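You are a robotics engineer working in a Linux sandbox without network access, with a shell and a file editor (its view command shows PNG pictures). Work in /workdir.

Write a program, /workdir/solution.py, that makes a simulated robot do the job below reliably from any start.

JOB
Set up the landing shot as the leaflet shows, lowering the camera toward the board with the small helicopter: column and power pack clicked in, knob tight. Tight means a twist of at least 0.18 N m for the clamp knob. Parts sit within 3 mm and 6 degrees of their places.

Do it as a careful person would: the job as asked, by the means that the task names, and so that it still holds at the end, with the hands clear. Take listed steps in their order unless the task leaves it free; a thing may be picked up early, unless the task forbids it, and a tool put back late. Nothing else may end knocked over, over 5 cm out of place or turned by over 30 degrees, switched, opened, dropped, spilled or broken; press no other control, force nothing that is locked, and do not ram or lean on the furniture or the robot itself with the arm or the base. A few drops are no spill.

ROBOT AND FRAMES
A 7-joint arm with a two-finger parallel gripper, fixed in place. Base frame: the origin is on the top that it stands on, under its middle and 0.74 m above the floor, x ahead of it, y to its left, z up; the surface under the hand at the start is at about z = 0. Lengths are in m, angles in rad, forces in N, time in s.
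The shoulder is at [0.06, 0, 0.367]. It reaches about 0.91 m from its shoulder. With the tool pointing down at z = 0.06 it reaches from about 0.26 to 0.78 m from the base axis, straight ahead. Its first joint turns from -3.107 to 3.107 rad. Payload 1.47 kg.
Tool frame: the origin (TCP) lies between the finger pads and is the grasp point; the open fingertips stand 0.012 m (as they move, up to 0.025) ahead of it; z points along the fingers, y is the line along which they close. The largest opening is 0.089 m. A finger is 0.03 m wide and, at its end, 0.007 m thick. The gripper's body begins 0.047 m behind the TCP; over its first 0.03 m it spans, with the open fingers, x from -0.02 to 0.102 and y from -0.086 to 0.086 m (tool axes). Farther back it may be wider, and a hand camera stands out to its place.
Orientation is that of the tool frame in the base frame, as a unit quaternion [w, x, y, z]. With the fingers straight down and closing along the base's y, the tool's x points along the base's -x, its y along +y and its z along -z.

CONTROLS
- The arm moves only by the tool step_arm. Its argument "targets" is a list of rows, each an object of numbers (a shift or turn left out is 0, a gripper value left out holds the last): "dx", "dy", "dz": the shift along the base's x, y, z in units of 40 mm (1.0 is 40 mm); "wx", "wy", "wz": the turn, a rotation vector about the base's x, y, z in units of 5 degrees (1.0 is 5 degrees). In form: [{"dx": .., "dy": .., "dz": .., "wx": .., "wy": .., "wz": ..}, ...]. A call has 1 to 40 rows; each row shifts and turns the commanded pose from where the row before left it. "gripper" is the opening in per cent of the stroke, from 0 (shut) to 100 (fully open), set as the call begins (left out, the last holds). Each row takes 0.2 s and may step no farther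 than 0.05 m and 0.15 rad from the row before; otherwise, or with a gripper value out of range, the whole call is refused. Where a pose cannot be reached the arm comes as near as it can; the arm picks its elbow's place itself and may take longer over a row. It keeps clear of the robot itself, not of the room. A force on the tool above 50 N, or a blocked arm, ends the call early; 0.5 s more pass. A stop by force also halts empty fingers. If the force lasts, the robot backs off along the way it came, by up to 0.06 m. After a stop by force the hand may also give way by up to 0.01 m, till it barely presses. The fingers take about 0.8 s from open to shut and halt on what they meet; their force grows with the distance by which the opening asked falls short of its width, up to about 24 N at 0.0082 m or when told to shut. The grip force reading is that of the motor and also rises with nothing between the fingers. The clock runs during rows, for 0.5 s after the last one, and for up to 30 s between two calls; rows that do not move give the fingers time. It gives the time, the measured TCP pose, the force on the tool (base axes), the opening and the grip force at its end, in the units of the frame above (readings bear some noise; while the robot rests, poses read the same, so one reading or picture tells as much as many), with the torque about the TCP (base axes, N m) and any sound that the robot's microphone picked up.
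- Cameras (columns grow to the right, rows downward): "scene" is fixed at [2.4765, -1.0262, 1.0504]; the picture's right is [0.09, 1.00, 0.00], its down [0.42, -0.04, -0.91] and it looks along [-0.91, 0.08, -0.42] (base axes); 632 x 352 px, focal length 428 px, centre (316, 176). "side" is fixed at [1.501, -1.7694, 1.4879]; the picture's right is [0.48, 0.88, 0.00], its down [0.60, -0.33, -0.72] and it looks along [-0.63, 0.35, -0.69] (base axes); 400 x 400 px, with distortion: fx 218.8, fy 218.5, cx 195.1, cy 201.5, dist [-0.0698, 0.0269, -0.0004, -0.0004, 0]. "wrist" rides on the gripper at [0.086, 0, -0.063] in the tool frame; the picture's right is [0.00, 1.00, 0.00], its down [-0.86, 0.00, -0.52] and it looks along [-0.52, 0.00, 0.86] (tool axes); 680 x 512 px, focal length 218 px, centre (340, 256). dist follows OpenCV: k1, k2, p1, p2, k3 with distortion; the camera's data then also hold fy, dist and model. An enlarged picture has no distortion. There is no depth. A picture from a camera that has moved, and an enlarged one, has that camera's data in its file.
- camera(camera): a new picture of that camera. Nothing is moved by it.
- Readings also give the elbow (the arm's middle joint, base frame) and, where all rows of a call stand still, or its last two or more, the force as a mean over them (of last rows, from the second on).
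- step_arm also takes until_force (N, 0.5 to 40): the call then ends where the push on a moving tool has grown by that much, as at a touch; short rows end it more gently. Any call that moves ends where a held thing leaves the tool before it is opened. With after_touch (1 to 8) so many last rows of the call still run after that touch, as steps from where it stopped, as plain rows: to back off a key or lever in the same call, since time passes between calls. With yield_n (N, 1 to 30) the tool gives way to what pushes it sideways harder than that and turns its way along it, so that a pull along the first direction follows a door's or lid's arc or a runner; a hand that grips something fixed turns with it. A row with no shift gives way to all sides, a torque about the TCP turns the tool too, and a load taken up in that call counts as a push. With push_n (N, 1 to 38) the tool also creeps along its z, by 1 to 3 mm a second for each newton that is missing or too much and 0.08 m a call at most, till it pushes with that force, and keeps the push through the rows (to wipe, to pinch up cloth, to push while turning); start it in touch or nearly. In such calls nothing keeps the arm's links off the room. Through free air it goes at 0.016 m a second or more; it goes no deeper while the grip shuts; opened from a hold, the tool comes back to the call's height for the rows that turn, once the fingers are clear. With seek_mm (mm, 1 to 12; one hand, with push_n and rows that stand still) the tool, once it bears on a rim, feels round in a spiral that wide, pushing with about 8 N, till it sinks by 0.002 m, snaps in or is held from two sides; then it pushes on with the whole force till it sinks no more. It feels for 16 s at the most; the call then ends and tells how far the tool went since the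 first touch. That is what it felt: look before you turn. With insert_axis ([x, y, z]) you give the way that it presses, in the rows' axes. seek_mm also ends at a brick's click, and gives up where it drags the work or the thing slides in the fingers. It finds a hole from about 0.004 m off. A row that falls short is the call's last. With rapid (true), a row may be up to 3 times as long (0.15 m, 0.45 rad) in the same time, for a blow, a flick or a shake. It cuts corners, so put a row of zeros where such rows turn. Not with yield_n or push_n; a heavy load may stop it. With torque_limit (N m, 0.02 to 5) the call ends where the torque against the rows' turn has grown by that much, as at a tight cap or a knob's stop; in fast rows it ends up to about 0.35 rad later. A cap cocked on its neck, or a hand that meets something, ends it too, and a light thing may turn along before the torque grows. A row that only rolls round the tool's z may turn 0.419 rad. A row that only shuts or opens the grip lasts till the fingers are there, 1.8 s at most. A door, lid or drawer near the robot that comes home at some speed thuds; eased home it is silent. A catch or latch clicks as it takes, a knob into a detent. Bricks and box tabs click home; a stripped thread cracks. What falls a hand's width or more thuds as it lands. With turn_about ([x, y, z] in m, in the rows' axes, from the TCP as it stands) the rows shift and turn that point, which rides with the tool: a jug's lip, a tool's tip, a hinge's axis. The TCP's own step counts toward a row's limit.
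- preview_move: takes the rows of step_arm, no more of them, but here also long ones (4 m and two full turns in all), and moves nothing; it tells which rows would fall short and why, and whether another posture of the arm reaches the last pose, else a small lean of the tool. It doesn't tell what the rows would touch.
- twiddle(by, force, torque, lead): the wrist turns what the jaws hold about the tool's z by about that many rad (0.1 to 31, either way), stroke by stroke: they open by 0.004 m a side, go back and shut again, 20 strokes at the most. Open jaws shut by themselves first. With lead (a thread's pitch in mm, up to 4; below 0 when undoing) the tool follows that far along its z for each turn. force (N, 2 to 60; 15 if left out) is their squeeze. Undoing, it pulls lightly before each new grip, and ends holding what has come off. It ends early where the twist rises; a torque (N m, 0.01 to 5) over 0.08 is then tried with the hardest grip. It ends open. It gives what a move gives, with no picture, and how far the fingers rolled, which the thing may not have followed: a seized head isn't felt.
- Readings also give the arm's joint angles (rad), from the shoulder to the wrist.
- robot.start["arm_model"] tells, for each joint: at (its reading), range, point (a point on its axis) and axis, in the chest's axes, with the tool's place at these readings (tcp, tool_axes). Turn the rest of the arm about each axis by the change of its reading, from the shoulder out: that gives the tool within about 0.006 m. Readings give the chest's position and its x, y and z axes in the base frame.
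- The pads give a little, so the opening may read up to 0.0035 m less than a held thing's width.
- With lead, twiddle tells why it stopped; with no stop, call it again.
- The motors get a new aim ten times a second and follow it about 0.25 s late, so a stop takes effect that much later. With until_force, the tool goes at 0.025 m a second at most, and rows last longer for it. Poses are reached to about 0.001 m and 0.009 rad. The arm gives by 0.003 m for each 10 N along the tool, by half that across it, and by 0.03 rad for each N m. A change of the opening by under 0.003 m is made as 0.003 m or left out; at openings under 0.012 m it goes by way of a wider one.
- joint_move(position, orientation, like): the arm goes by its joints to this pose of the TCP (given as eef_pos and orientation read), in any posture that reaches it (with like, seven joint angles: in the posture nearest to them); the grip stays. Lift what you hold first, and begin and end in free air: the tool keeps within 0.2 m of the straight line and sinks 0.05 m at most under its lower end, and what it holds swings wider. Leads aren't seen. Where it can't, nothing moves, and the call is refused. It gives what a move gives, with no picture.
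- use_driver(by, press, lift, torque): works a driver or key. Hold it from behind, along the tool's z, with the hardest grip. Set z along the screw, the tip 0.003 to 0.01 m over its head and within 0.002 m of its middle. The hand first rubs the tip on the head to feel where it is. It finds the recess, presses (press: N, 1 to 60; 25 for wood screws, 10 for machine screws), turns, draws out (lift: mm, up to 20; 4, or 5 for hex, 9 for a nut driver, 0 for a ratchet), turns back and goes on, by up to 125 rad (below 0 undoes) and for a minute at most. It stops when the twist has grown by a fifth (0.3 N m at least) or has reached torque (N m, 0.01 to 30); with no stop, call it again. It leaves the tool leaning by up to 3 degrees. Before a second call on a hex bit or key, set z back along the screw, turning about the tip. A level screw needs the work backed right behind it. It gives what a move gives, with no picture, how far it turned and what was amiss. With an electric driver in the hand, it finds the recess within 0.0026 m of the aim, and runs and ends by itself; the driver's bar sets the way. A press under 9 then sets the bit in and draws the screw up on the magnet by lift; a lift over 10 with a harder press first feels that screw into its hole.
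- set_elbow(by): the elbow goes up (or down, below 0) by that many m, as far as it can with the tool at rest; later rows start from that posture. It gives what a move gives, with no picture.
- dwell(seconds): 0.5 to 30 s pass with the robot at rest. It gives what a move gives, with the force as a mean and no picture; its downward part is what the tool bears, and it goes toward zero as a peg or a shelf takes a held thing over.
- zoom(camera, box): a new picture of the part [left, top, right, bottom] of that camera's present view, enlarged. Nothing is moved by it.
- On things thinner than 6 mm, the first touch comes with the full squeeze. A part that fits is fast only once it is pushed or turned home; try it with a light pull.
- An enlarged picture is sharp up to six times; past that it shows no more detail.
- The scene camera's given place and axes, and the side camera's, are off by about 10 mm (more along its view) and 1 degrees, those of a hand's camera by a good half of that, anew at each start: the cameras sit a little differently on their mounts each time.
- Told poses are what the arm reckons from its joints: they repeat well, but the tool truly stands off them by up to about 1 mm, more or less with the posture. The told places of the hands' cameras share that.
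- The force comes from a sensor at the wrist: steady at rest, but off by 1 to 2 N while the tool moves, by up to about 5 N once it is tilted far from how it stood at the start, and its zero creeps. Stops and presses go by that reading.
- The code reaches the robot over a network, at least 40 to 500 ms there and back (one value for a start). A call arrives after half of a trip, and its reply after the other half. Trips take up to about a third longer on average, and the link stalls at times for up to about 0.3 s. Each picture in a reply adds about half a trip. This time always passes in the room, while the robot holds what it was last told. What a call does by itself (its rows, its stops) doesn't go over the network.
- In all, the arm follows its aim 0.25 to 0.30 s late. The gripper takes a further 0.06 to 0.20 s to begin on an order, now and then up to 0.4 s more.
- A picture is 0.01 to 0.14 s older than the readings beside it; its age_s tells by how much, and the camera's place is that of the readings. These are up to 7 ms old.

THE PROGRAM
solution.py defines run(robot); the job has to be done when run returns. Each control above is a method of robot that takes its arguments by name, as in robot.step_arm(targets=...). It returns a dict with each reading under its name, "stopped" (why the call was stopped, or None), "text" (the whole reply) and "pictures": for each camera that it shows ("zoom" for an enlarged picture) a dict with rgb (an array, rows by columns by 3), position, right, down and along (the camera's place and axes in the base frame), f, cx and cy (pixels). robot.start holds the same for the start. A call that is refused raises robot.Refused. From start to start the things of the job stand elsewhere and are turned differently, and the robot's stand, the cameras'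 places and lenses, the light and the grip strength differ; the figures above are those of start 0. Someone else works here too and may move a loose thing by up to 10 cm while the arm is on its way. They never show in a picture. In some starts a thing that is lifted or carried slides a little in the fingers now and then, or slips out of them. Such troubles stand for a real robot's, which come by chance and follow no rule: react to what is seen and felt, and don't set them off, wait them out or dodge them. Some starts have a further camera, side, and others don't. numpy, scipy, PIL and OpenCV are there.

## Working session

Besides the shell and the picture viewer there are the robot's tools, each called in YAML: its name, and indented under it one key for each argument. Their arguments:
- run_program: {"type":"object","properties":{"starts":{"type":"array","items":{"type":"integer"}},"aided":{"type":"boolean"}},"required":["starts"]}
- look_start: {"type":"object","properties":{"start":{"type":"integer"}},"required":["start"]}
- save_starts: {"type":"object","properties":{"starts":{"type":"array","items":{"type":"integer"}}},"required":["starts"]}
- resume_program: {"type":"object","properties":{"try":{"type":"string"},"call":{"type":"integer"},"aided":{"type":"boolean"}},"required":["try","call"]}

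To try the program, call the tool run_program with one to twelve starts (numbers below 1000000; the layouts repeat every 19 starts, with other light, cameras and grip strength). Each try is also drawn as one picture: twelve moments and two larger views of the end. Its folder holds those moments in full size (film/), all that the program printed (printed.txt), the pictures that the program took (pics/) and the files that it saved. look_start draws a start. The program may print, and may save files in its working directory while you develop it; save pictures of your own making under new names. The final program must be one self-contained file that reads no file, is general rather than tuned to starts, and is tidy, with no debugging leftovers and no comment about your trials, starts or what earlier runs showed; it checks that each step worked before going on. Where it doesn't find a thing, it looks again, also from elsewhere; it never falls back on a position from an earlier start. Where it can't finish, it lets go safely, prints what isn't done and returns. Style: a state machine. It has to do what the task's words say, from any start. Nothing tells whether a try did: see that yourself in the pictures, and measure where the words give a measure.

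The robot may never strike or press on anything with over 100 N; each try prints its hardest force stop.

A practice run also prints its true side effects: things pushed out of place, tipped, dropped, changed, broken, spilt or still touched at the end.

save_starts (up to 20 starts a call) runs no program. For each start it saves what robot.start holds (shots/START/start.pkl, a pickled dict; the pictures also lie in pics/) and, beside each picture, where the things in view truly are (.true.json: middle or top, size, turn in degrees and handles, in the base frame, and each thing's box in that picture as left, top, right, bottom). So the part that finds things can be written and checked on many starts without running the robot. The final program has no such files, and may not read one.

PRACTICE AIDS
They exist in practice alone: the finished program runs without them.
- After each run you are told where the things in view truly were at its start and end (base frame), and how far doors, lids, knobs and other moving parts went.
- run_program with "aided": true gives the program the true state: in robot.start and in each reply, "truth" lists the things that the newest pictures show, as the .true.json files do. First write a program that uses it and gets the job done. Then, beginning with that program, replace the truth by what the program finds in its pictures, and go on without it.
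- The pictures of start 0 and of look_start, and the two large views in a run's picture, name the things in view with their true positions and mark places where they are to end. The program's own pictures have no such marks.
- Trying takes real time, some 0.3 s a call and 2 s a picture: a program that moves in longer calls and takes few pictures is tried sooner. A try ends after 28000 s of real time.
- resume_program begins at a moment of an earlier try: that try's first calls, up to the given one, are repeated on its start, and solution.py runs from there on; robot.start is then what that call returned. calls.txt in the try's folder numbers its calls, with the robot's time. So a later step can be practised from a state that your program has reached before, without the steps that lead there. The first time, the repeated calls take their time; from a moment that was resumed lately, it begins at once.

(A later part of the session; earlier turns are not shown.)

```bash
cd /workdir; cat src/70_spotter.py src/40_detect.py src/30_vision.py
```

```text
# ----------------------------------------------------------- keeping track
LIKELY, POSSIBLE = 0.45, 0.33
# How far a held part may stray, in the tool's axes: with its faces flat on the pads, or held by points and edges
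FLAT_HOLD, POINT_HOLD = (0.0007, 0.0004, 0.0007, 0.006, 0.015, 0.006), (0.001, 0.001, 0.0005, 0.015, 0.015, 0.08)
FLAT_SLIDE, POINT_SLIDE = (0.006, 0.0004, 0.006, 0.01, 0.2, 0.01), (0.006, 0.002, 0.006, 0.1, 0.2, 0.1)
SLIDES = [(x, 0, z, 0, angle, 0) for x, z in ((0, 0), (0, 0.008), (0.008, 0.004), (-0.008, 0.004))
          for angle in (0, 0.15, -0.15, 0.3, -0.3)]
SWINGS = [(0, 0, z, 0, way * angle, 0) for z in (0, 0.008) for way in (1, -1) for angle in np.arange(0.45, 1.6, 0.15)]
NUDGES = [shift(0.002 * x, 0.002 * y, 0) for x, y in ((1, 0), (0, 1), (-1, 0), (0, -1))]


class Spotter:
    """Keeps the scene, and the pose of what the hand holds, true to what the hand camera sees."""

    def __init__(self, pilot):
        self.pilot, self.arm, self.scene = pilot, pilot.arm, pilot.scene

    def scan(self, thorough=False):
        """From one wide picture, forget the parts that have left their places and look for the missing ones."""
        scene, view = self.scene, self.arm.look()
        scene.map_table(view)
        for part, T in list(scene.parts.items()):
            if has_left(part, T, view, scene.bodies(part)):
                scene.lose(part)
        for colour in dict.fromkeys(part.colour for part in scene.missing()):
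            for spot in list(strangers(view, scene.bodies(), colour))[:5]:
                wanted = [part for part in scene.missing() if part.colour == colour]
                if wanted and not scene.is_taken(spot + 0.015 * UP):
                    self.identify(wanted, scene.ground_under(spot), thorough)

    def identify(self, parts, spot, thorough):
        """Enter in the scene the one of these parts that lies near a spot, if any does."""
        scene, found = self.scene, []
        view = self.arm.look(spot[None] + 0.02 * UP, max(part.shape.radius for part in parts) + 0.045)
        for part in parts:
            any_way = thorough or part in self.pilot.handled
            stances = part.rests if any_way else part.stances[:2 if part in (COLUMN, PACK) else 1]
            reach = 0.065 if part.shape.radius > 0.04 else 0.035
            T, rated = locate(part, [view], scene, spot, reach, stances, any_way)
            if rated > (POSSIBLE if any_way else LIKELY) and not scene.is_taken(apply(T, part.balance)):
                found.append((rated, part, T, any_way))
        if found:
            _, part, T, any_way = max(found, key=lambda entry: entry[0])
            scene.parts[part] = T
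            if any_way:
                scene.unsure.add(part)

    def relocate(self, part, views, stances=()):
        """Measure a part anew where it was last seen, or forget it if it isn't about there."""
        scene, old = self.scene, self.scene.parts[part]
        spot = scene.ground_under(apply(old, part.balance))
        T, rated = locate(part, views, scene, spot, 0.02, [shift(*-spot) @ old, *stances], bool(stances),
                          [] if stances else [old])
        if rated > LIKELY or rated > POSSIBLE and (stances or part.is_near(T, old)):
            scene.parts[part] = part.turned_like(T, old)
        else:
            scene.lose(part)

    def examine(self):
        """Measure the parts that may lie any way round, from three sides."""
        while self.scene.unsure:
            part, views = self.scene.unsure.pop(), []
            middle = apply(self.scene.parts[part], part.shape.middle)
            for _ in range(3):
                self.pilot.face(middle, 0.2, 0.55, [view.tool for view in views])
                views.append(self.arm.look(middle[None], part.shape.radius + 0.03))
            self.relocate(part, views, part.rests)

    def measure_held(self, view):
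        """Find how the held part sits between the fingers: near where it was gripped, unless it has slid."""
        pilot, tool = self.pilot, self.arm.pose
        if pilot.has_lost_grip():
            raise Trouble(f'the {pilot.held.name} has slipped')
        part, gripped, pivot = pilot.held, tool @ pilot.anchor, tool @ shift(0, 0, 0.008)
        firm, loose = POINT_HOLD if part in BOULDERS else FLAT_HOLD, POINT_SLIDE if part in SCENERY else FLAT_SLIDE

        def fitted(guess, sigma):
            return fit(part.shape, guess, [view], sigma, 0.005, self.scene.bodies(), pivot)

        T, support = fitted(gripped, firm)
        for slides in (SLIDES if support < max(0.55, pilot.support - 0.06) else SLIDES[:1], SWINGS):
            guesses = [pivot @ twist(np.array(slide)) @ inv(pivot) @ gripped for slide in slides]
            slid, better = best_fit(fitted(guess, loose) for guess in guesses)
            if better > support + (0.12 if slides is SWINGS else 0.04):
                T, support, pilot.anchor = slid, better, inv(tool) @ part.turned_like(slid, gripped)
            if support > 0.5:
                break
        if support < 0.4:
            raise Trouble(f'the {part.name} does not show in the hand')
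        pilot.in_hand, pilot.support = inv(tool) @ part.turned_like(T, gripped), support

    def measure_seat(self, part, view, held=()):
        """Where a part's home appears in a view, or None if its bearer doesn't show."""
        scene, bearer, home = self.scene, part.bearer, self.scene.home(part)
        shape, T = (BOARD_CLOSE, scene.board) if bearer is None else (bearer.shape, scene.parts[bearer])
        others = [body for body in scene.bodies(bearer) if body[0] is not BOARD] + list(held)
        tilt, yaw = {BRACKET: (0.01, 0.02), CAMERA: (0.01, 0.03), COLUMN: (0.002, 0.01)}.get(bearer, (0.002, 0.003))
        sigma = np.array([0.002, 0.002, 0.0005, tilt, tilt, yaw])
        mouth = shift(*home[:3, 3] + part.depth * UP)
        seen, support = fit(shape, T, [view], sigma, 0.004, others, mouth)
        for nudge in NUDGES if 0 < support < 0.6 else ():
            other, better = fit(shape, T @ nudge, [view], sigma, 0.002, others, mouth)
            if better > support + 0.06:
                seen, support = other, better
        return levelled(seen @ part.seat) if support > 0.48 else None

    def measure_placed(self, parts, point, distance, sides):
        """Look at placed parts from several sides and enter where they are, forgetting those that don't show."""
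        scene, tried, views = self.scene, [], {part: [] for part in parts}
        homes = {part: scene.home(part) for part in parts}
        for _ in range(sides):
            self.pilot.face(point, distance, 0.65, tried)
            tried.append(self.arm.pose)
            for part in parts:
                view = self.arm.look(apply(scene.parts[part], part.shape.v), 0.022)
                seat = self.measure_seat(part, view)
                if seat is not None:
                    view.pose = shift(*(homes[part] - seat)[:3, 3]) @ view.pose
                views[part].append(view)
        for part in parts:
            old, sigma = scene.parts[part], np.array([0.004, 0.004, 0.002, 0.03, 0.03, 0.15])
            T, support = fit(part.shape, old, views[part], sigma, 0.006, scene.bodies(part))
            scene.parts[part] = part.turned_like(T if support > LIKELY else old, homes[part])
            if support <= LIKELY:
                scene.lose(part)


# ---------------------------------------------------------- finding things
def patches(mask):
    """The pixels (column, row) of each connected patch of a mask, the largest first."""
    _, labels, stats, _ = cv2.connectedComponentsWithStats(mask.astype(np.uint8))
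    for label in 1 + np.argsort(-stats[1:, cv2.CC_STAT_AREA]):
        if stats[label, cv2.CC_STAT_AREA] >= 16:
            yield np.argwhere(labels == label)[:, ::-1]


def thinned(mask, size):
    return cv2.morphologyEx(mask.astype(np.uint8), cv2.MORPH_OPEN, np.ones((size, size), np.uint8)) > 0


def sweep(shape, stance, arc, view, spot, reach, others=(), colour=None, step=0.003, keep=3):
    """Slide a shape in a stance about a spot and turn it through an arc; gives the distinct poses in
    which its edges best meet those in the view, and among them those next to its colour."""
    scale = min(1., 1.6 * view.pixel_size(spot) / step)
    small = cv2.resize(view.smooth, None, fx=scale, fy=scale, interpolation=cv2.INTER_AREA)
    small = 2 * small - small.mean(2, keepdims=True)
    across, down = (cv2.Sobel(small, cv2.CV_32F, *order) / 8 for order in ((1, 0), (0, 1)))
    total = (across ** 2 + down ** 2).mean(2) + 0.03 ** 2
    maps = np.array([(((np.cos(a) * across + np.sin(a) * down) ** 2).mean(2) / total) ** 2
                     for a in np.arange(8) * np.pi / 8])
    if colour is not None:
        near = cv2.resize(view.colours[colour].astype(np.float32), small.shape[1::-1], interpolation=cv2.INTER_AREA)
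        maps *= 0.35 + 0.65 * cv2.dilate(near, np.ones((3, 3), np.uint8))
    maps = np.pad(maps, ((0, 0), (1, 1), (1, 1)))
    line = np.arange(-round(reach / step), round(reach / step) + 1) * step
    slides, found = np.array(list(itertools.product(line, line))), []
    for yaw in np.linspace(0, arc, max(1, round(arc * shape.radius / (1.5 * step))), endpoint=False):
        T = flat(*spot[:2], yaw, spot[2]) @ stance
        idx = view.visible_edges(shape, T, others)
        idx = idx[::1 + len(idx) // 130]
        if len(idx) > 15:
            points = apply(T, shape.points[idx])
            uv = view.project(points)
            tangent = view.project(points + 1e-4 * shape.along[idx] @ T[:3, :3].T) - uv
            bins = np.round(np.arctan2(-tangent[:, 0], tangent[:, 1]) * 8 / np.pi).astype(int) % 8
            rates = np.stack([view.project(points + 0.01 * axis) - uv for axis in np.eye(3)[:2]], 1) / 0.01
            cells = np.clip(scale * (uv[:, None] + slides @ rates + 0.5) + 1, 0, np.array(small.shape[1::-1]) + 1)
            score = maps[bins[:, None], cells[..., 1].astype(int), cells[..., 0].astype(int)].mean(0)
            found.append((score.max(), shift(*slides[score.argmax()], 0) @ T))
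    best = []
    for _, T in sorted(found, key=lambda entry: -entry[0]):
        if len(best) < keep and all(norm(rotation_between(T, other)) > 0.4 for other in best):
            best.append(T)
    return best


def find_board(view):
    """The middle of the largest sand-coloured patch within reach, and the board's pose if it shows well."""
    for pixels in itertools.islice(patches(thinned(view.colours['sand'], 3)), 4):
        (x, y), (a, b), _ = cv2.minAreaRect(view.on_level(pixels, FLOOR / 1000)[:, :2].astype(np.float32))
        if np.hypot(x, y) < 1 and 0.08 < min(a, b) and max(a, b) < 0.45:
            spot = np.array([x, y, 0.])
            return spot, place_board(view, spot)
    return None, None


def place_board(view, spot):
    """The board's pose as it appears in a view, or None."""
    pose, support = best_fit(fit(BOARD, T, [view], np.array([0.02] * 3 + [0.03] * 3), 0.015)
                             for T in sweep(BOARD, np.eye(4), 2 * np.pi, view, spot, 0.05, step=0.008))
    return pose if support > 0.62 else None


def fit_leaflet(view, board):
    """Poses that the leaflet may have behind the board, each with the share of its edges found."""
    behind = apply(board, (0, 0.25, 0))
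    guesses = sweep(LEAFLET, flat(0, 0, yaw_of(board) - 0.5), 1., view, behind, 0.16, colour='pale', step=0.008)
    return [fit(LEAFLET, T, [view], on_table(0.02, 0.1), 0.02, blur=0.001) for T in guesses]


def label_contrast(view, T):
    """How much darker the place of the power pack's label is than the plain strip under it."""
    if apply(inv(T), view.pose[:3, 3])[1] > -0.04:
        return 0.
    shades = []
    for low in (14, 4):
        uv = view.project(apply(T, np.array(patch((-10, 10), (-10, -10), (low, low + 8))) / 1000))
        shade = cv2.remap(view.smooth[..., 0], uv[None].astype(np.float32), None, cv2.INTER_LINEAR)
        shades.append(np.percentile(shade, 90) - shade.mean())
    return float(np.clip(4 * (shades[0] - shades[1]), -0.3, 0.3))


def markings(part, T, views):
    """What the power pack's label adds to the rating of a pose, or the knob's countersink, whose edges are faint."""
    if part is PACK:
        return np.clip(sum(label_contrast(view, T @ twin) for twin in part.twins for view in views), -0.3, 0.3)
    return 0.12 * (part is KNOB) * np.mean([apply(inv(T), view.pose[:3, 3])[2] < 0 for view in views])


def likeness(part, T, view, others):
    """How well a part is in sight, and the pixels of its colour fill its outline and end at it, from 0 to 1."""
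    points = apply(T, part.spheres[:, :3])
    in_sight = view.contains(view.project(points)) & ~view.hidden(points, [view.hand, *others])
    rim = max(2, int(0.004 / view.pixel_size(T[:3, 3])))
    inside, masked = view.outline([(part.shape, T)]), view.outline([view.hand], 2)
    around = view.outline([(part.shape, T)], rim) & ~inside & ~masked & ~view.outline(others, rim // 2)
    inside &= ~masked
    if inside.sum() < 20:
        return 0.
    own = view.colours[part.colour]
    return (min(1., in_sight.mean() / 0.7) * min(1., own[inside].mean() / 0.35)
            * (1 - own[around].sum() / max(around.sum(), 1)))


def rating(part, T, support, views, others):
    """How well a pose of a part with this share of its edges found agrees with the views, from 0 to about 1."""
    return support * np.mean([likeness(part, T, view, others) for view in views]) + markings(part, T, views)


def locate(part, views, scene, spot, reach, stances, may_lean, expected=()):
    """The likeliest pose of a part that rests near a spot in one of these stances, rather in the first, upright
    or in an expected pose, and its rating. It may also lean from them, as when it has fallen on something."""
    best, others, play = (None, 0.), scene.bodies(part), part.shape.radius / 4
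    for (k, stance), view in itertools.product(enumerate(stances), views[:2]):
        level = abs(stance[2, 2]) > 0.999
        resting = on_table(0.005, 0.2) + (0 if level else np.array([0, 0, 0.0005, 0.01, 0.01, 0]))
        priors = [(resting, 0.005, 0.04 * (k == 0 or stance[2, 2] > 0.999))]
        priors += [(np.repeat([play, 0.25], 3), play, -0.04)] * may_lean
        arc = 2 * np.pi / (part.folds if level else 1)
        guesses = sweep(part.shape, stance, arc, view, spot, reach, others, part.colour, keep=4 // len(views[:2]))
        for guess, (sigma, slack, bonus) in itertools.product([*guesses, *expected], priors):
            T, support = fit(part.shape, guess, views, sigma, slack, others)
            bonus += (support - 0.4) * (support > 0.55 and any(part.is_near(T, pose) for pose in expected))
            corners = apply(T, part.hull)
            sunk = max(0, (scene.ground_under(corners) - corners)[:, 2].max() - 0.0015)
            rated = rating(part, T, support, views, others) + bonus - 20 * sunk
            if rated > best[1]:
                best = (T, rated)
    return best


def has_left(part, T, view, others):
    """Whether a view shows mostly bare ground and few of a part's edges where it is thought to be."""
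    inside = view.outline([(part.shape, T)])
    shown = inside & ~view.outline([view.hand] + [body for body in others if body[0] is not BOARD], 2)
    if not view.contains(view.project(apply(T, part.shape.v))).all() or shown.sum() < max(40, 0.7 * inside.sum()):
        return False
    return ((view.colours['table'] | view.colours['sand'])[shown].mean() > 0.6
            and fit(part.shape, T, [view], on_table(0.002, 0.03), 0.003, others)[1] < 0.45)


def strangers(view, bodies, colour):
    """Spots where a patch of this colour lies on the table or the board, and none of the bodies accounts for it."""
    bodies = [(BOARD_TRIM if shape is BOARD else shape, T) for shape, T in bodies
              if shape is not BOARD or colour in ('pale', 'dark')]
    known = view.outline([view.hand], 4) | view.outline(bodies, 2)
    ground = view.colours['table'] | view.colours['sand']
    for pixels in patches(thinned(view.colours[colour] & ~known, 3)):
        spots = view.on_level(pixels, 0.02)
        (left, top), (right, bottom) = np.maximum(pixels.min(0) - 14, 0), pixels.max(0) + 14
        if (0.018 < norm(np.ptp(spots, axis=0)) < 0.3 and norm(spots.mean(0)) < 1.05
                and ground[top:bottom, left:right].mean() > 0.25):
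            yield spots.mean(0) * [1, 1, 0]


# ------------------------------------------------------------------ vision
def sort_colours(rgb, tone):
    """The table's tone (taken from the picture where it shows enough), and masks of the colours judged by it."""
    log = np.log(cv2.GaussianBlur(rgb.astype(np.float32), (0, 0), 0.8) + 6)
    tones = np.dstack([log[..., 0] - log[..., 1], log[..., 2] - log[..., 1], log[..., 1]])
    usual, spread = ((-0.33, -0.12, 5.), (0.19, 0.18, 0.8)) if tone is None else (tone, (0.07, 0.07, 0.5))
    green = (np.abs(tones - usual) < spread).all(2)
    tone = np.median(tones[green], axis=0) if green.mean() > 0.04 else np.array(usual)
    red, blue, light = np.moveaxis(tones - tone, 2, 0)
    grey = (red > 0.1) & (red < 0.44) & (blue > -0.08) & (blue < 0.28)
    yellow = (blue < -0.4) & (red + 0.5 * blue < 0.27)
    return tone, {'table': (np.abs(red + 0.05) < 0.14) & (np.abs(blue) < 0.14) & (light > -1.2),
                  'pale': grey & (light > -0.55), 'dark': grey & (light < -0.2) | (red < 0.44) & (light < -1.2),
                  'blue': (blue > 0.3) & (red < 0.15), 'red': (red > 0.65) & (blue > -0.22), 'yellow': yellow,
                  'sand': (red > 0.5) & (blue < -0.28) & ~yellow}


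class View:
    """One picture of the hand camera, with the pose of the tool and of the camera in the tool."""

    def __init__(self, picture, tool, mount, width, tone=None):
        self.rgb, self.f, self.c = picture['rgb'], picture['f'], np.array([picture['cx'], picture['cy']]) - 0.5
        self.tool, self.pose, self.hand = tool, tool @ mount, (hand_shape(width), tool)
        self.size = np.array(self.rgb.shape[1::-1])
        self.smooth = cv2.GaussianBlur(np.log(self.rgb.astype(np.float32) + 25), (0, 0), 0.9)
        self.tone, self.colours = sort_colours(self.rgb, tone)

    def pixels(self, local):
        return self.f * local[..., :2] / np.maximum(local[..., 2:], 1e-3) + self.c

    def project(self, points):
        return self.pixels(apply(inv(self.pose), points))

    def contains(self, uv, border=3):
        return ((uv > border) & (uv < self.size - 1 - border)).all(-1)

    def pixel_size(self, point):
        return apply(inv(self.pose), point)[2] / self.f

    def on_level(self, uv, z):
        """Where the rays through these pixels meet the level z."""
        uv = np.atleast_2d(uv)
        rays = np.column_stack([(uv - self.c) / self.f, np.ones(len(uv))]) @ self.pose[:3, :3].T
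        return self.pose[:3, 3] + rays * ((z - self.pose[2, 3]) / np.minimum(rays[:, 2], -1e-6))[:, None]

    def outline(self, bodies, grow=0):
        """The pixels that the (shape, pose) bodies cover, each of their pieces taken as convex."""
        mask = np.zeros(self.rgb.shape[:2], np.uint8)
        for shape, T in bodies:
            local = apply(inv(self.pose) @ T, shape.v)
            for piece in shape.pieces:
                front, back = local[piece][local[piece, 2] >= 0.01], local[piece][local[piece, 2] < 0.01]
                if len(front):
                    share = (front[:, None, 2:] - 0.01) / (front[:, None, 2:] - back[:, 2:])
                    cuts = (front[:, None] + share * (back - front[:, None])).reshape(-1, 3)
                    uv = np.clip(self.pixels(np.vstack([front, cuts])), -30000, 30000)
                    cv2.fillConvexPoly(mask, cv2.convexHull(np.round(uv).astype(np.int32)), 1)
        return cv2.dilate(mask, np.ones((2 * grow + 1,) * 2, np.uint8)) > 0

    def hidden(self, points, bodies):
        """Which points lie behind a face of one of the (shape, pose) bodies."""
        out = np.zeros(len(points), bool)
        if not len(points):
            return out
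        to_camera = inv(self.pose)
        local = apply(to_camera, points)
        rays, seen = unit(local), self.pixels(local)
        for shape, T in bodies:
            tri = apply(to_camera @ T, shape.v)[shape.triangles]
            uv = self.pixels(tri)
            normal = np.cross(tri[:, 1] - tri[:, 0], tri[:, 2] - tri[:, 0])
            depth = (normal * tri[:, 0]).sum(1)
            use = (depth < 0) & (uv.max(1) > seen.min(0)).all(1) & (uv.min(1) < seen.max(0)).all(1)
            if use.any():
                tri, normal, depth = tri[use], normal[use], depth[use]
                inside = np.ones((len(points), len(tri)), bool)
                for k in range(3):
                    inside &= rays @ np.cross(tri[:, k], tri[:, k - 1]).T >= 0
                i, j = np.nonzero(inside)
                reach = depth[j] / np.minimum((rays[i] * normal[j]).sum(1), -1e-15)
                out[i[reach < norm(local[i]) - 0.0008]] = True
        return out

    def visible_edges(self, shape, T, others=()):
        """Indices of the edge samples that show as outline or crease."""
        eye = unit(apply(inv(T), self.pose[:3, 3]) - shape.points)
        f1, f2 = (shape.n1 * eye).sum(1) > 0, (shape.n2 * eye).sum(1) > 0
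        local = apply(inv(self.pose) @ T, shape.points)
        use = ((f1 != f2) | (shape.sharp & f1)) & (local[:, 2] > 0.02) & self.contains(self.pixels(local))
        idx = np.nonzero(use & (np.abs((shape.along * eye).sum(1)) < 0.97))[0]
        return idx[~self.hidden(apply(T, shape.points[idx]), [(shape, T), self.hand, *others])]

    def edge_matches(self, shape, T, idx, reach):
        """For each sample its normal, and the three strongest edges across it: their places and weights."""
        uv = self.project(apply(T, shape.points[idx]))
        tangent = unit(self.project(apply(T, shape.points[idx] + 1e-4 * shape.along[idx])) - uv)
        normal = tangent[:, ::-1] * [1, -1]
        colour = 0
        for side in (-2, 0, 2):
            grid = (uv + side * tangent)[:, None] + np.arange(-reach - 1, reach + 2)[:, None] * normal[:, None]
            colour = colour + cv2.remap(self.smooth, grid.astype(np.float32), None, cv2.INTER_LINEAR,
                                        borderMode=cv2.BORDER_REPLICATE)
        change = (colour[:, 2:] - colour[:, :-2]) / 6
        grey = change.mean(2, keepdims=True)
        g = np.sqrt(grey[..., 0] ** 2 + 3 * ((change - grey) ** 2).mean(2))
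        left, mid, right = g[:, :-2], g[:, 1:-1], g[:, 2:]
        peak = np.where((mid >= left) & (mid > right), mid, 0)
        fine = np.arange(1 - reach, reach) + 0.5 * (left - right) / np.minimum(left - 2 * mid + right, -1e-9)
        best = np.argsort(-peak, 1)[:, :3]
        strength = np.take_along_axis(peak, best, 1)
        offset = np.where(strength > 0, np.take_along_axis(fine, best, 1), 1e3)
        return normal, (uv * normal).sum(1, keepdims=True) + offset, strength ** 2 / (strength ** 2 + 0.025 ** 2)


def fit(shape, guess, views, sigma, slack, others=(), pivot=None, blur=0.0002):
    """Move a shape from its guessed pose onto the edges in the views.

    sigma is the prior spread of the three shifts and turns about the pivot frame (by default the
    shape's middle, with the base's axes), slack how far off an edge may be at first and blur how
    true the shape is. Gives the pose and the share of the shape's edges that were found.
    """
    if pivot is None:
        pivot = shift(*apply(guess, shape.middle))
    rest, x, sigma = inv(pivot) @ guess, np.zeros(6), np.maximum(sigma, 1e-6)
    support, T = 0., guess
    sizes = [max(view.pixel_size(apply(guess, shape.middle)), 1e-5) for view in views]
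    for stage in np.geomspace(slack, min(slack, 4 * blur), 5):
        J, D, W, S = [], [], [], []
        nudged = np.array([pivot @ twist(x + step) @ rest for step in np.vstack([np.zeros(6), 1e-5 * np.eye(6)])])
        for view, size in zip(views, sizes):
            idx = view.visible_edges(shape, T, others)
            if len(idx):
                reach = int(np.clip(stage / size, 4, 60))
                normal, places, weights = view.edge_matches(shape, T, idx, reach)
                across = (view.project(apply(nudged, shape.points[idx])) * normal).sum(2)
                J.append((across[1:] - across[0]).T / 1e-5)
                D.append(places - across[0][:, None])
                W.append(weights)
                S.append(np.tile([reach / 2, max(0.8, reach / 6, blur / size)], (len(idx), 1)))
        if sum(map(len, J)) < 12:
            return guess, 0.
        J, D, W, S = map(np.vstack, (J, D, W, S))
        step = np.zeros(6)
        for mix in np.linspace(0, 1, 8):
            spread = S[:, :1] ** (1 - mix) * S[:, 1:] ** mix
            d = D - (J @ step)[:, None]
            near = W * np.exp(-0.5 * (d / spread) ** 2)
            w = near / (near.sum(1, keepdims=True) + 0.1) * W / (3 * S[:, 1:]) ** 2
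            H = J.T @ (J * w.sum(1, keepdims=True)) + np.diag(sigma ** -2.)
            step += np.linalg.solve(H, J.T @ (w * d).sum(1) - (x + step) / sigma ** 2)
        x += step
        T = pivot @ twist(x) @ rest
        support = (W * np.exp(-0.25 * (d / spread) ** 2)).max(1).mean()
    return T, float(support)


def best_fit(fits):
    return max(fits, key=lambda found: found[1], default=(None, 0.))


def on_table(spread, yaw_spread):
    """The prior of a thing that can slide and turn, but not rise or tilt."""
    return np.array([spread, spread, 0.0003, 0.001, 0.001, yaw_spread])


def calibrate(views, seen, board):
    """The camera's pose in the tool, the board's pose and how far the views of the board disagree with both."""
    corners = BOARD.v[:16]
    wanted = [apply(inv(view.pose) @ T, corners) for view, T in zip(views, seen)]

    def poses(x):
        return CAMERA_IN_TOOL @ twist(x[:6]), flat(*board[:2, 3] + x[6:8], yaw_of(board) + x[8])

    def misses(x):
        mount, T = poses(x)
        gaps = [apply(inv(view.tool @ mount) @ T, corners) - want for view, want in zip(views, wanted)]
        return np.r_[np.ravel(gaps), 0.02 * x[:6]]

    best = least_squares(misses, np.zeros(9), x_scale=0.01)
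    return *poses(best.x), np.sqrt(np.mean(best.fun ** 2))
```

```bash
cd /workdir; cat src/50_motion.py; cat dev/log.py
```

```text
# -------------------------------------------------------------- kinematics
class Kinematics:
    """Forward and inverse kinematics for many poses at once, from the robot's own arm model."""

    def __init__(self, start):
        model, chest = start['arm_model'], np.array(start['chest position'])
        self.at = np.array(model['at'])
        self.lo, self.hi = np.array(model['range']).T
        self.point, self.axis = np.array(model['point']) + chest, unit(np.array(model['axis']))
        self.tool = frame(Rot.from_matrix(np.array(model['tool_axes']).T).as_matrix(), model['tcp'] + chest)
        self.cross = np.cross(np.eye(3), self.axis[:, None])
        self.bends = np.linspace(3.1, 0.42, 60)
        span = self.forward(np.outer(self.bends, np.eye(7)[3]))[1][:, 4] - self.point[1]
        self.spans, self.leans = norm(span), np.arctan2(span[:, 0], span[:, 2])

    def forward(self, q):
        """Tool poses, points on the joints' axes and those axes for rows of joint angles."""
        d = np.atleast_2d(q) - self.at
        R, t = np.broadcast_to(np.eye(3), (len(d), 3, 3)), np.zeros((len(d), 3))
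        points, axes = np.empty((2, len(d), 7, 3))
        sin, versine = np.sin(d)[..., None, None], 1 - np.cos(d)[..., None, None]
        for j, K in enumerate(self.cross):
            points[:, j], axes[:, j] = R @ self.point[j] + t, R @ self.axis[j]
            R = R @ (np.eye(3) + sin[:, j] * K + versine[:, j] * (K @ K))
            t = points[:, j] - R @ self.point[j]
        T = np.tile(np.eye(4), (len(d), 1, 1))
        T[:, :3, :3], T[:, :3, 3] = R, t
        return T @ self.tool, points, axes

    def inverse(self, goals, q, rounds=20, margin=0.06):
        """Damped least squares from the seeds q; gives the angles and which rows reached their goal."""
        lo, hi = self.lo + margin, self.hi - margin
        q = np.clip(np.atleast_2d(q), lo, hi)
        goals, live = np.broadcast_to(goals, (len(q), 4, 4)), np.arange(len(q))
        for _ in range(rounds):
            T, points, axes = self.forward(q[live])
            spin = Rot.from_matrix(goals[live, :3, :3] @ T[:, :3, :3].transpose(0, 2, 1)).as_rotvec()
            miss = np.hstack([goals[live, :3, 3] - T[:, :3, 3], 0.3 * spin])
            J = np.concatenate([np.cross(axes, T[:, None, :3, 3] - points), 0.3 * axes], 2).transpose(0, 2, 1)
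            off = norm(miss) > 2e-4
            live, miss, J = live[off], miss[off], J[off]
            if not len(live):
                break
            size = norm(miss)[:, None]
            miss, damping = miss * np.minimum(1, 0.12 / size), (1e-5 + 0.02 * np.minimum(size, 0.1))[..., None]
            for _ in range(2):
                Jt = J.transpose(0, 2, 1)
                dq = (Jt @ np.linalg.solve(J @ Jt + damping * np.eye(6), miss[..., None]))[..., 0]
                J = J * ~(((q[live] <= lo) & (dq < 0)) | ((q[live] >= hi) & (dq > 0)))[:, None]
            q[live] = np.clip(q[live] + dq, lo, hi)
        return q, ~np.isin(np.arange(len(q)), live)

    def seeds(self, goals):
        """For each goal, rough postures with the elbow up or to a side and the wrist either way."""
        out = []
        span = apply(goals, (0, 0, -0.247)) - self.point[1]
        reach = np.hypot(span[:, 0], span[:, 1])
        span[:, :2] *= (1 - 0.04 / np.maximum(reach, 0.08))[:, None]
        for swing in (0, 0.7, -0.7):
            q = np.zeros((len(goals), 7))
            q[:, 2], q[:, 3] = swing, np.interp(norm(span), self.spans, self.bends)
            q[:, 1] = np.arctan2(norm(span[:, :2]), span[:, 2]) - np.interp(norm(span), self.spans, self.leans)
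            wrist = self.forward(q)[1][:, 4] - self.point[1]
            q[:, 0] = np.arctan2(span[:, 1], span[:, 0]) - np.arctan2(wrist[:, 1], wrist[:, 0])
            M = self.forward(q)[0][:, :3, :3].transpose(0, 2, 1) @ goals[:, :3, :3]
            for way in (1, -1):
                q[:, 4] = np.arctan2(-way * M[:, 1, 2], -way * M[:, 0, 2])
                q[:, 5] = way * np.arccos(np.clip(M[:, 2, 2], -1, 1))
                q[:, 6] = np.arctan2(-way * M[:, 2, 1], way * M[:, 2, 0])
                out.append(q.copy())
        return np.stack(out, 1)

    def strain(self, q):
        """How awkward postures are: near the joints' ends, stretched out or with the elbow swung aside."""
        room = np.minimum(q - self.lo, self.hi - q)
        return ((np.maximum(0, 1 - room / 0.45) ** 2).sum(-1) + np.maximum(0, 1.1 - q[..., 3])
                + 0.15 * np.abs(q[..., 2]) + 0.05 * np.abs(q[..., 4]) + 0.3 * (q[..., 5] < 0.25))


# ---------------------------------------------------------------- planning
def clearance(spheres, boxes):
    """The least gap between each set of spheres (..., n, 4) and the boxes, up to 0.05."""
    points, radii = spheres[..., :3].reshape(-1, 3), spheres[..., 3].ravel()
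    gap = np.full(len(points), 0.05)
    for T, half, rounded in boxes:
        span = np.abs(T[:3, :3]) @ half + 0.05
        near = np.nonzero(np.abs(points[:, 0] - T[0, 3]) - radii < span[0])[0]
        near = near[(np.abs(points[near, 1:] - T[1:3, 3]) - radii[near, None] < span[1:]).all(1)]
        if len(near):
            local = np.abs((points[near] - T[:3, 3]) @ T[:3, :3])
            out = np.column_stack([norm(local[:, :2]) - half[0], local[:, 2] - half[2]]) if rounded else local - half
            gap[near] = np.minimum(gap[near], norm(np.maximum(out, 0)) + np.minimum(out.max(1), 0) - radii[near])
    return gap.reshape(spheres.shape[:-1]).min(-1)


def lowest(T, spheres):
    """The height of the lowest point of spheres that ride on one pose or on each of a stack of poses."""
    return (T[..., 2, :3] @ spheres[:, :3].T - spheres[:, 3]).min(-1) + T[..., 2, 3]


def placed(T, boxes):
    return [(T @ pose, half, rounded) for pose, half, rounded in boxes]


def carried(T, spheres):
    """Spheres (n, 4) carried by one pose or by each of a stack of poses."""
    centres = apply(T, spheres[:, :3])
    return np.concatenate([centres, np.broadcast_to(spheres[:, 3:], centres.shape[:-1] + (1,))], -1)


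class Planner:
    """Finds clear postures and clear ways between them."""

    def __init__(self, start):
        self.kin = Kinematics(start)
        self.random = np.random.default_rng(0)

    def gaps(self, q, boxes, load=None):
        """For rows of joint angles, the least gap of the arm's links and of the spheres riding on the tool."""
        T, points, axes = self.kin.forward(q)
        shoulder, elbow, wrist, flange = points[:, 1], points[:, 3], points[:, 4], T[:, :3, 3] - 0.247 * T[:, :3, 2]
        links = [(wrist - s * axes[:, 4], r) for s, r in ((0, 0.062), (0.07, 0.068), (0.15, 0.066), (0.23, 0.066))]
        links += [(wrist + s * axes[:, 5], 0.052) for s in (-0.04, 0.04)]
        links += [((wrist + flange) / 2, 0.056), (elbow, 0.1), (elbow / 2 + (wrist - 0.23 * axes[:, 4]) / 2, 0.075)]
        spheres = np.stack([np.column_stack([centre, np.full(len(T), r)]) for centre, r in links], 1)
        gap = np.minimum(clearance(spheres, boxes), (spheres[..., 2] - spheres[..., 3]).min(1))
        if load is not None:
            spheres = carried(T, load)
            gap = np.minimum(gap, clearance(spheres, boxes))
            for share in (0.3, 0.65, 1):
                upper_arm = shoulder + share * (elbow - shoulder)
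                gap = np.minimum(gap, (norm(spheres[..., :3] - upper_arm[:, None]) - spheres[..., 3]).min(1) - 0.085)
        return gap

    def postures(self, tracks, boxes, near=None):
        """For each track of tool poses (n, k, 4, 4), the best posture at its first pose from which the
        arm follows all of it with its links clear, and that posture's cost (infinite without one)."""
        seeds = self.kin.seeds(tracks[:, -1])
        if near is not None:
            seeds = np.concatenate([seeds, np.broadcast_to(near, (len(seeds), 1, 7))], 1)
        n, m = seeds.shape[:2]
        q, cost, live = seeds.reshape(-1, 7), np.zeros(n * m), np.arange(n * m)
        for k in reversed(range(tracks.shape[1])):
            if len(live):
                new, good = self.kin.inverse(tracks[live // m, k], q[live])
                if k < tracks.shape[1] - 1:
                    good &= np.abs(new - q[live]).max(1) < 0.9
                gap = self.gaps(new, boxes)
                cost[live] = np.maximum(cost[live], self.kin.strain(new) + np.maximum(0, 1 - gap / 0.04))
                q[live] = new
                live = live[good & (gap > 0.005)]
        if near is not None:
            cost += 0.04 * np.abs(q - near).sum(1)
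        cost = np.where(np.isin(np.arange(n * m), live), cost, np.inf).reshape(n, m)
        best = cost.argmin(1)
        return q.reshape(n, m, 7)[np.arange(n), best], cost.min(1)

    def route(self, start, goal, boxes, load, floor, low):
        """Joint waypoints from start to goal that keep the load above a floor (and if it can be, low),
        and everything well clear."""
        for headroom, margin in [(0.045, 0.03), (0.1, 0.03), (1, 0.035), (1, 0.022), (1, 0.012)][0 if low else 2:]:
            way = self.search(start, goal, boxes, load, floor, headroom, margin)
            if way is not None:
                return way
        raise Trouble('no clear way for the arm')

    def search(self, start, goal, boxes, load, floor, headroom, margin):
        """Grow trees from both ends till they meet, clear by a margin that narrows only close to the ends."""
        ends = np.array([start, goal])
        room = np.minimum(self.gaps(ends, boxes, load) - 0.003, margin)
        heights = lowest(self.kin.forward(ends)[0], load)
        floor, ceiling = min(floor, *heights) - 0.01, max(heights) + headroom
        weights = np.array([1, 1, 0.7, 0.7, 0.4, 0.4, 0.2])

        def clear_share(a, b):
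            q = np.linspace(a, b, int(norm((b - a) * weights) / 0.025) + 2)
            away = norm((q[:, None] - ends) * weights)
            height = lowest(self.kin.forward(q)[0], load)
            clear = self.gaps(q, boxes, load) > np.minimum((room + 0.06 * away).min(1), margin)
            clear &= (floor < height) & (height < ceiling)
            return 1 if clear.all() else (clear.argmin() - 1) / len(q)

        if clear_share(start, goal) == 1:
            return [goal]
        trees = [[(start, None)], [(goal, None)]]
        first = [(q, height + rise) for rise in (0.035, 0.08, 0.16, 0.26) for q, height in zip(ends, heights)]
        for attempt in range(400):
            if first:
                q, height = first.pop(0)
            else:
                q = start + self.random.uniform(-0.1, 1.1) * (goal - start)
                q += self.random.normal(size=7) * min(0.1 + 0.01 * attempt, 0.8)
                height = self.random.uniform(floor + 0.01, min(ceiling, max(heights) + 0.25))
            T = self.kin.forward(q)[0][0]
            aim, links = self.kin.inverse(shift(0, 0, height - lowest(T, load)) @ T, q)[0][0], []
            for tree in trees:
                nearest = sorted(tree, key=lambda node: norm((node[0] - aim) * weights))[:2]
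                share, parent = max(((clear_share(node[0], aim), node) for node in nearest), key=lambda way: way[0])
                if share == 1:
                    tree.append((aim, parent))
                    links.append(parent)
                elif share > 0.1 and attempt > 30:
                    tree.append((parent[0] + 0.7 * share * (aim - parent[0]), parent))
            if len(links) == 2:
                way = self.ancestry(links[0])[::-1] + [aim] + self.ancestry(links[1])
                short = [0]
                while short[-1] < len(way) - 1:
                    here = short[-1]
                    ahead = range(len(way) - 1, here + 1, -1)
                    short.append(next((k for k in ahead if clear_share(way[here], way[k]) == 1), here + 1))
                return [way[k] for k in short[1:]]
        return None

    @staticmethod
    def ancestry(node):
        return [node[0]] + (Planner.ancestry(node[1]) if node[1] is not None else [])


# --------------------------------------------------------------- the robot
ROW_KEYS, ROW_UNITS = ('dx', 'dy', 'dz', 'wx', 'wy', 'wz'), np.repeat([0.04, np.radians(5)], 3)


class Arm:
    """The robot's controls in terms of poses, and its latest readings."""

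    def __init__(self, robot):
        self.robot, self.mount, self.tone, self.clicks = robot, CAMERA_IN_TOOL, None, 0
        self.focal = None
        self.read(robot.start)

    def read(self, reply):
        w, x, y, z = reply['orientation']
        self.pose = frame(Rot.from_quat([x, y, z, w]).as_matrix(), reply['eef_pos'])
        self.q, self.width = np.array(reply['joint angles']), reply['width']
        self.force = np.array(reply.get('mean force', reply['contact_force']))
        self.stopped = reply['stopped']
        self.clicks += 'snap' in str(reply.get('heard'))
        self.aim = self.pose

    def call(self, control, **arguments):
        try:
            return getattr(self.robot, control)(**arguments)
        except self.robot.Refused as refusal:
            raise Refusal(str(refusal))

    @staticmethod
    def rows(move, spin, step):
        count = int(max(1, np.ceil(norm(move) / step), np.ceil(norm(spin) / 0.1)))
        return [dict(zip(ROW_KEYS, (np.r_[move, spin] / ROW_UNITS / count).tolist()))] * count

    def step(self, rows, **options):
        """Run rows, and keep track of the commanded pose, about which the tool's own scatters."""
        for first in range(0, len(rows), 40):
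            aim, some = self.aim, rows[first:first + 40]
            self.read(self.call('step_arm', targets=some, **options))
            if self.stopped:
                return False
            total = np.array([sum(row.get(key, 0) for row in some) for key in ROW_KEYS]) * ROW_UNITS
            aim = frame(turn(*total[3:]) @ aim[:3, :3], aim[:3, 3] + total[:3])
            miss = np.r_[self.pose[:3, 3] - aim[:3, 3], rotation_between(aim, self.pose)]
            if norm(miss[:3]) < 0.005 and 'push_n' not in options:
                miss *= 0.25 * total.any()
                self.aim = frame(turn(*miss[3:]) @ aim[:3, :3], aim[:3, 3] + miss[:3])
        return True

    def move_by(self, move, spin=(0, 0, 0), step=0.02, **options):
        """A straight move; tells whether it ran to its end."""
        return self.step(self.rows(move, spin, step), **options)

    def move_to(self, T, step=0.02, **options):
        return self.move_by(T[:3, 3] - self.aim[:3, 3], rotation_between(self.aim, T), step, **options)

    def go_to(self, T, step=0.02, **options):
        """A straight move through what should be free air."""
        if not self.move_to(T, step, **options):
            raise Trouble(f'the arm was stopped: {self.stopped}')

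    def can_move_to(self, T):
        rows = self.rows(T[:3, 3] - self.pose[:3, 3], rotation_between(self.pose, T), 0.02)
        return 'fall short' not in self.call('preview_move', targets=rows[:40])['text']

    def swing_to(self, T, q):
        x, y, z, w = Rot.from_matrix(T[:3, :3]).as_quat().tolist()
        self.read(self.call('joint_move', position=T[:3, 3].tolist(), orientation=[w, x, y, z], like=q.tolist()))
        if self.stopped:
            raise Trouble(f'the arm was stopped: {self.stopped}')
        self.aim = T

    def set_opening(self, width):
        if width == 0 or abs(width - self.width) > 0.002:
            self.step([{}], gripper=float(np.clip(100 * width / STROKE, 0, 100)))

    def rest(self):
        """Stand still for a moment; gives the mean force."""
        self.step([{}] * 3)
        return self.force

    def look(self, points=None, border=0.008):
        """A picture of the hand camera; with points, enlarged to them and a border round them."""
        if points is not None:
            local = apply(inv(self.pose @ self.mount), points)
            depth = np.maximum(local[:, 2:], 0.02)
            uv = self.focal * local[:, :2] / depth + (340, 256)
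            low, high = (uv - self.focal * border / depth).min(0), (uv + self.focal * border / depth).max(0)
            half = max(57, *((high - low) / 2 * (1, 4 / 3))) * np.array([1, 0.753])
            if half[0] < 310:
                middle = np.clip((low + high) / 2, half, (680, 512) - half)
                reply = self.call('zoom', camera='wrist', box=np.r_[middle - half, middle + half].astype(int).tolist())
                return View(reply['pictures']['zoom'], self.pose, self.mount, self.width, self.tone)
        view = View(self.call('camera', camera='wrist')['pictures']['wrist'], self.pose, self.mount, self.width)
        self.focal, self.tone = view.f, view.tone
        return view


# ---- dev logging
import pickle, time, functools, io, sys, traceback
np.set_printoptions(precision=1,suppress=True,linewidth=200)
DEV=dict(resume=None,stop=None,calls=0,t=0,truth={},n=0,state='')
NAMES={'black boulder':BLACK_BOULDER,'white boulder':WHITE_BOULDER,'small helicopter':HELICOPTER,'column':COLUMN,'camera bracket':BRACKET,'clamp knob':KNOB,'ring lamp':LAMP,'descent camera':CAMERA,'power pack':PACK}
_trace=open('trace.txt','w')
def log(*a): print(*a,file=_trace,flush=True)
def mm(v): return np.round(1000*np.asarray(v),1)
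def dg(v): return np.round(np.degrees(v),1)
_call=Arm.call
def _c(self,control,**k):
    DEV['calls']+=1
    try: r=_call(self,control,**k)
    except Trouble as e: DEV['calls']-=1; log('   REFUSED',e,str(k)[:400],'from',self.q.tolist()); raise
    if control=='joint_move': log('   #%d'%DEV['calls'],'swing',mm(r['eef_pos']),np.round(r['joint angles'],2).tolist(),'off',round(np.abs(np.array(r['joint angles'])-k['like']).max(),2))
    tr=r.get('truth')
    if tr:
        for t in (tr['things'] if isinstance(tr,dict) else tr):
            if t['name'] in NAMES: DEV['truth'][NAMES[t['name']]]=t
    if 'time_s' in r: DEV['t']=r['time_s']
    if 'eef_pos' in r and control not in('joint_move',) or r.get('stopped'):
        rows=k.get('targets',[]); tot=[40*sum(x.get(a,0) for x in rows) for a in('dx','dy','dz')]
        opt={a:(round(b,3) if isinstance(b,float) else b) for a,b in k.items() if a not in('targets','position','orientation','like')}
        known=('time_s','eef_pos','orientation','contact_force','ft_torque','width','finger_force','joint angles','elbow','chest','joints allow','mean force','truth','stops so far')
        extra=' | '.join(l for l in r['text'].split('\n') if not l.startswith(known))[:400].replace('the force on the tool changed by as much as was asked; the commanded pose now lies on the row\'s line, as far along as the tool got','touch')
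        log('   #%d'%DEV['calls'],control,len(rows),np.array(tot),opt or '','->',mm(r['eef_pos']),'F',np.array(r.get('mean force',r['contact_force'])),'T',mm(r['ft_torque']),'w',mm(r['width']),extra)
    return r
Arm.call=_c
def draw(view,bodies,others=()):
    im=view.rgb.copy()
    for shape,T in bodies:
        idx=view.visible_edges(shape,T,[b for b in list(bodies)+list(others) if b[0] is not shape])
        for u,v in view.project(apply(T,shape.points[idx])): cv2.circle(im,(int(u*16),int(v*16)),16,(255,0,255),-1,cv2.LINE_AA,4)
    return im
_look=Arm.look
def _l(self,*a,**k):
    v=_look(self,*a,**k); DEV['n']+=1; DEV['view']=v; DEV['drawn']=[]
    v.name='v%03d_%s'%(DEV['n'],DEV['state'])
    pickle.dump(dict(png=cv2.imencode('.jpg',v.rgb,[1,97])[1],f=v.f,cx=v.c[0]+.5,cy=v.c[1]+.5,tool=v.tool,mount=self.mount,width=self.width,tone=v.tone,truth=list(DEV['truth'].values())),open(v.name+'.pkl','wb'))
    return v
Arm.look=_l
def overlay(shape,T):
    v=DEV['view']; DEV['drawn'].append((shape,T)); cv2.imwrite(v.name+'.jpg',draw(v,DEV['drawn'])[...,::-1])
_fit=fit
def fit(*a,**k):
    r=_fit(*a,**k); DEV['fit']=r; DEV.setdefault('sup',[]).append(round(r[1],2)); return r
_locate=locate
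def locate(part,*a,**k):
    T,r=_locate(part,*a,**k); t=DEV['truth'].get(part)
    log('  locate',DEV['view'].name,part.name,round(r,2),'' if T is None or not t else 'err %s %s'%(mm(apply(T,part.shape.middle)-t['centre']),dg(yaw_of(flat(0,0,-np.radians(t['yaw']))@T)) if t['tilt']<5 else 'tilt %d/%d'%(dg(np.arccos(np.clip(T[2,2],-1,1))),t['tilt'])))
    if r>POSSIBLE: overlay(part.shape,T)
    return T,r
_mh=Spotter.measure_held
def _m(self,view,*a,**k):
    p=self.pilot; old=p.arm.pose@p.in_hand; DEV['sup']=[]
    try: r=_mh(self,view,*a,**k)
    finally:
        new=p.arm.pose@p.in_hand; t=DEV['truth'].get(p.held)
        log('  held',view.name,'sup',DEV['sup'][:1],max(DEV['sup'],default=0),len(DEV['sup']),'change',mm(new[:3,3]-old[:3,3]),dg(rotation_between(old,new)),'' if not t else 'err %s %s'%(mm(apply(new,p.held.shape.middle)-t['centre']),dg(yaw_of(flat(0,0,-np.radians(t['yaw']))@new)) if t['tilt']<5 else ''))
        overlay(p.held.shape,new)
    return r
Spotter.measure_held=_m
_ms=Spotter.measure_seat
def _s(self,part,view,*a,**k):
    old=self.scene.home(part)
    try: r=_ms(self,part,view,*a,**k)
    finally: overlay(BOARD_CLOSE if part.bearer is None else part.bearer.shape,DEV['fit'][0])
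    log('  seat',view.name,'sup',DEV['sup'][-1],'' if r is None else 'change %s %s'%(mm(r[:3,3]-old[:3,3]),dg(rotation_between(old,r))[2]))
    return r
Spotter.measure_seat=_s
_mp=Spotter.measure_placed
def _p(self,parts,*a,**k):
    DEV['sup']=[]; r=_mp(self,parts,*a,**k); sc=self.scene
    for p,s in zip(parts,DEV['sup'][-len(parts):]):
        t=DEV['truth'].get(p); T=sc.parts.get(p)
        if T is None or p.bearer not in (None,*sc.parts): log('  placed',p.name,s,'LOST'); continue
        h=sc.home(p)
        log('  placed',p.name,s,'off',mm(T[:3,3]-h[:3,3]),dg(rotation_between(h,T)),'' if not t else 'err %s %s tilt %s'%(mm(apply(T,p.shape.middle)-t['centre']),dg(yaw_of(flat(0,0,-np.radians(t['yaw']))@T)),t['tilt']))
    if T is not None: overlay(p.shape,T)
    return r
Spotter.measure_placed=_p
_lo=Pilot.lower
def _lw(self,*a,**k):
    r=_lo(self,*a,**k); log('  left',mm(r)); return r
Pilot.lower=_lw
class _P(pickle.Pickler):
    def persistent_id(s,o): return o.name if isinstance(o,Part) else None
class _U(pickle.Unpickler):
    def persistent_load(s,n): return next(p for p in PARTS if p.name==n)
def _state(job):
    return dict(job={k:v for k,v in vars(job).items() if k not in('robot','scene','pilot','arm','spotter','grasps')},scene=vars(job.scene),
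        pilot={k:v for k,v in vars(job.pilot).items() if k not in('arm','planner','scene')},arm=dict(mount=job.arm.mount,tone=job.arm.tone,focal=job.arm.focal,clicks=job.arm.clicks,q=job.arm.q,aim=job.arm.aim,pose=job.arm.pose,width=job.arm.width))
class Halt(BaseException): pass
def _wrap(f):
    @functools.wraps(f)
    def g(job):
        part=job.part.name.replace(' ','-') if job.part else ''
        DEV['state']=f.__name__+'_'+part
        _P(open('s%03d_%s.pk'%(DEV['calls'],DEV['state']),'wb')).dump(_state(job))
        log('==',DEV['state'],'t',DEV['t'],'call',DEV['calls'],'cpu',round(time.process_time()))
        if DEV['stop'] and DEV['state'].startswith(DEV['stop']): raise Halt
        try: return f(job)
        except Trouble as e: log('  TROUBLE',e); raise
        except Exception: log('  TROUBLE BUG',traceback.format_exc()); print('BUG'); raise
    return g
for _n in 'find_board calibrate find_leaflet survey choose approach pick carry set_down align seat true_up tighten press release check inspect recover unload give_up'.split():
    if hasattr(Job,_n): setattr(Job,_n,_wrap(getattr(Job,_n)))
def run(robot):
    job=Job(robot); state=job.find_board
    if DEV['resume']:
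        name,data=DEV['resume']; import base64,zlib
        s=_U(io.BytesIO(zlib.decompress(base64.b64decode(data)))).load()
        vars(job).update(s['job']); vars(job.scene).update(s['scene']); vars(job.pilot).update(s['pilot']); vars(job.arm).update({k:v for k,v in s['arm'].items() if k not in('q','pose','width','aim') or k=='aim' and norm(v[:3,3]-job.arm.pose[:3,3])<.002})
        DEV['calls']=int(name[1:].split('_')[0]); state=getattr(job,'_'.join(name.split('_')[1:-1]))
    try: job.run(state)
    except Halt: print('halted')
    except Exception: log(traceback.format_exc()); raise
    print('end t',DEV['t'],'calls',DEV['calls'],'cpu',round(time.process_time()),'troubles',job.troubles)
```

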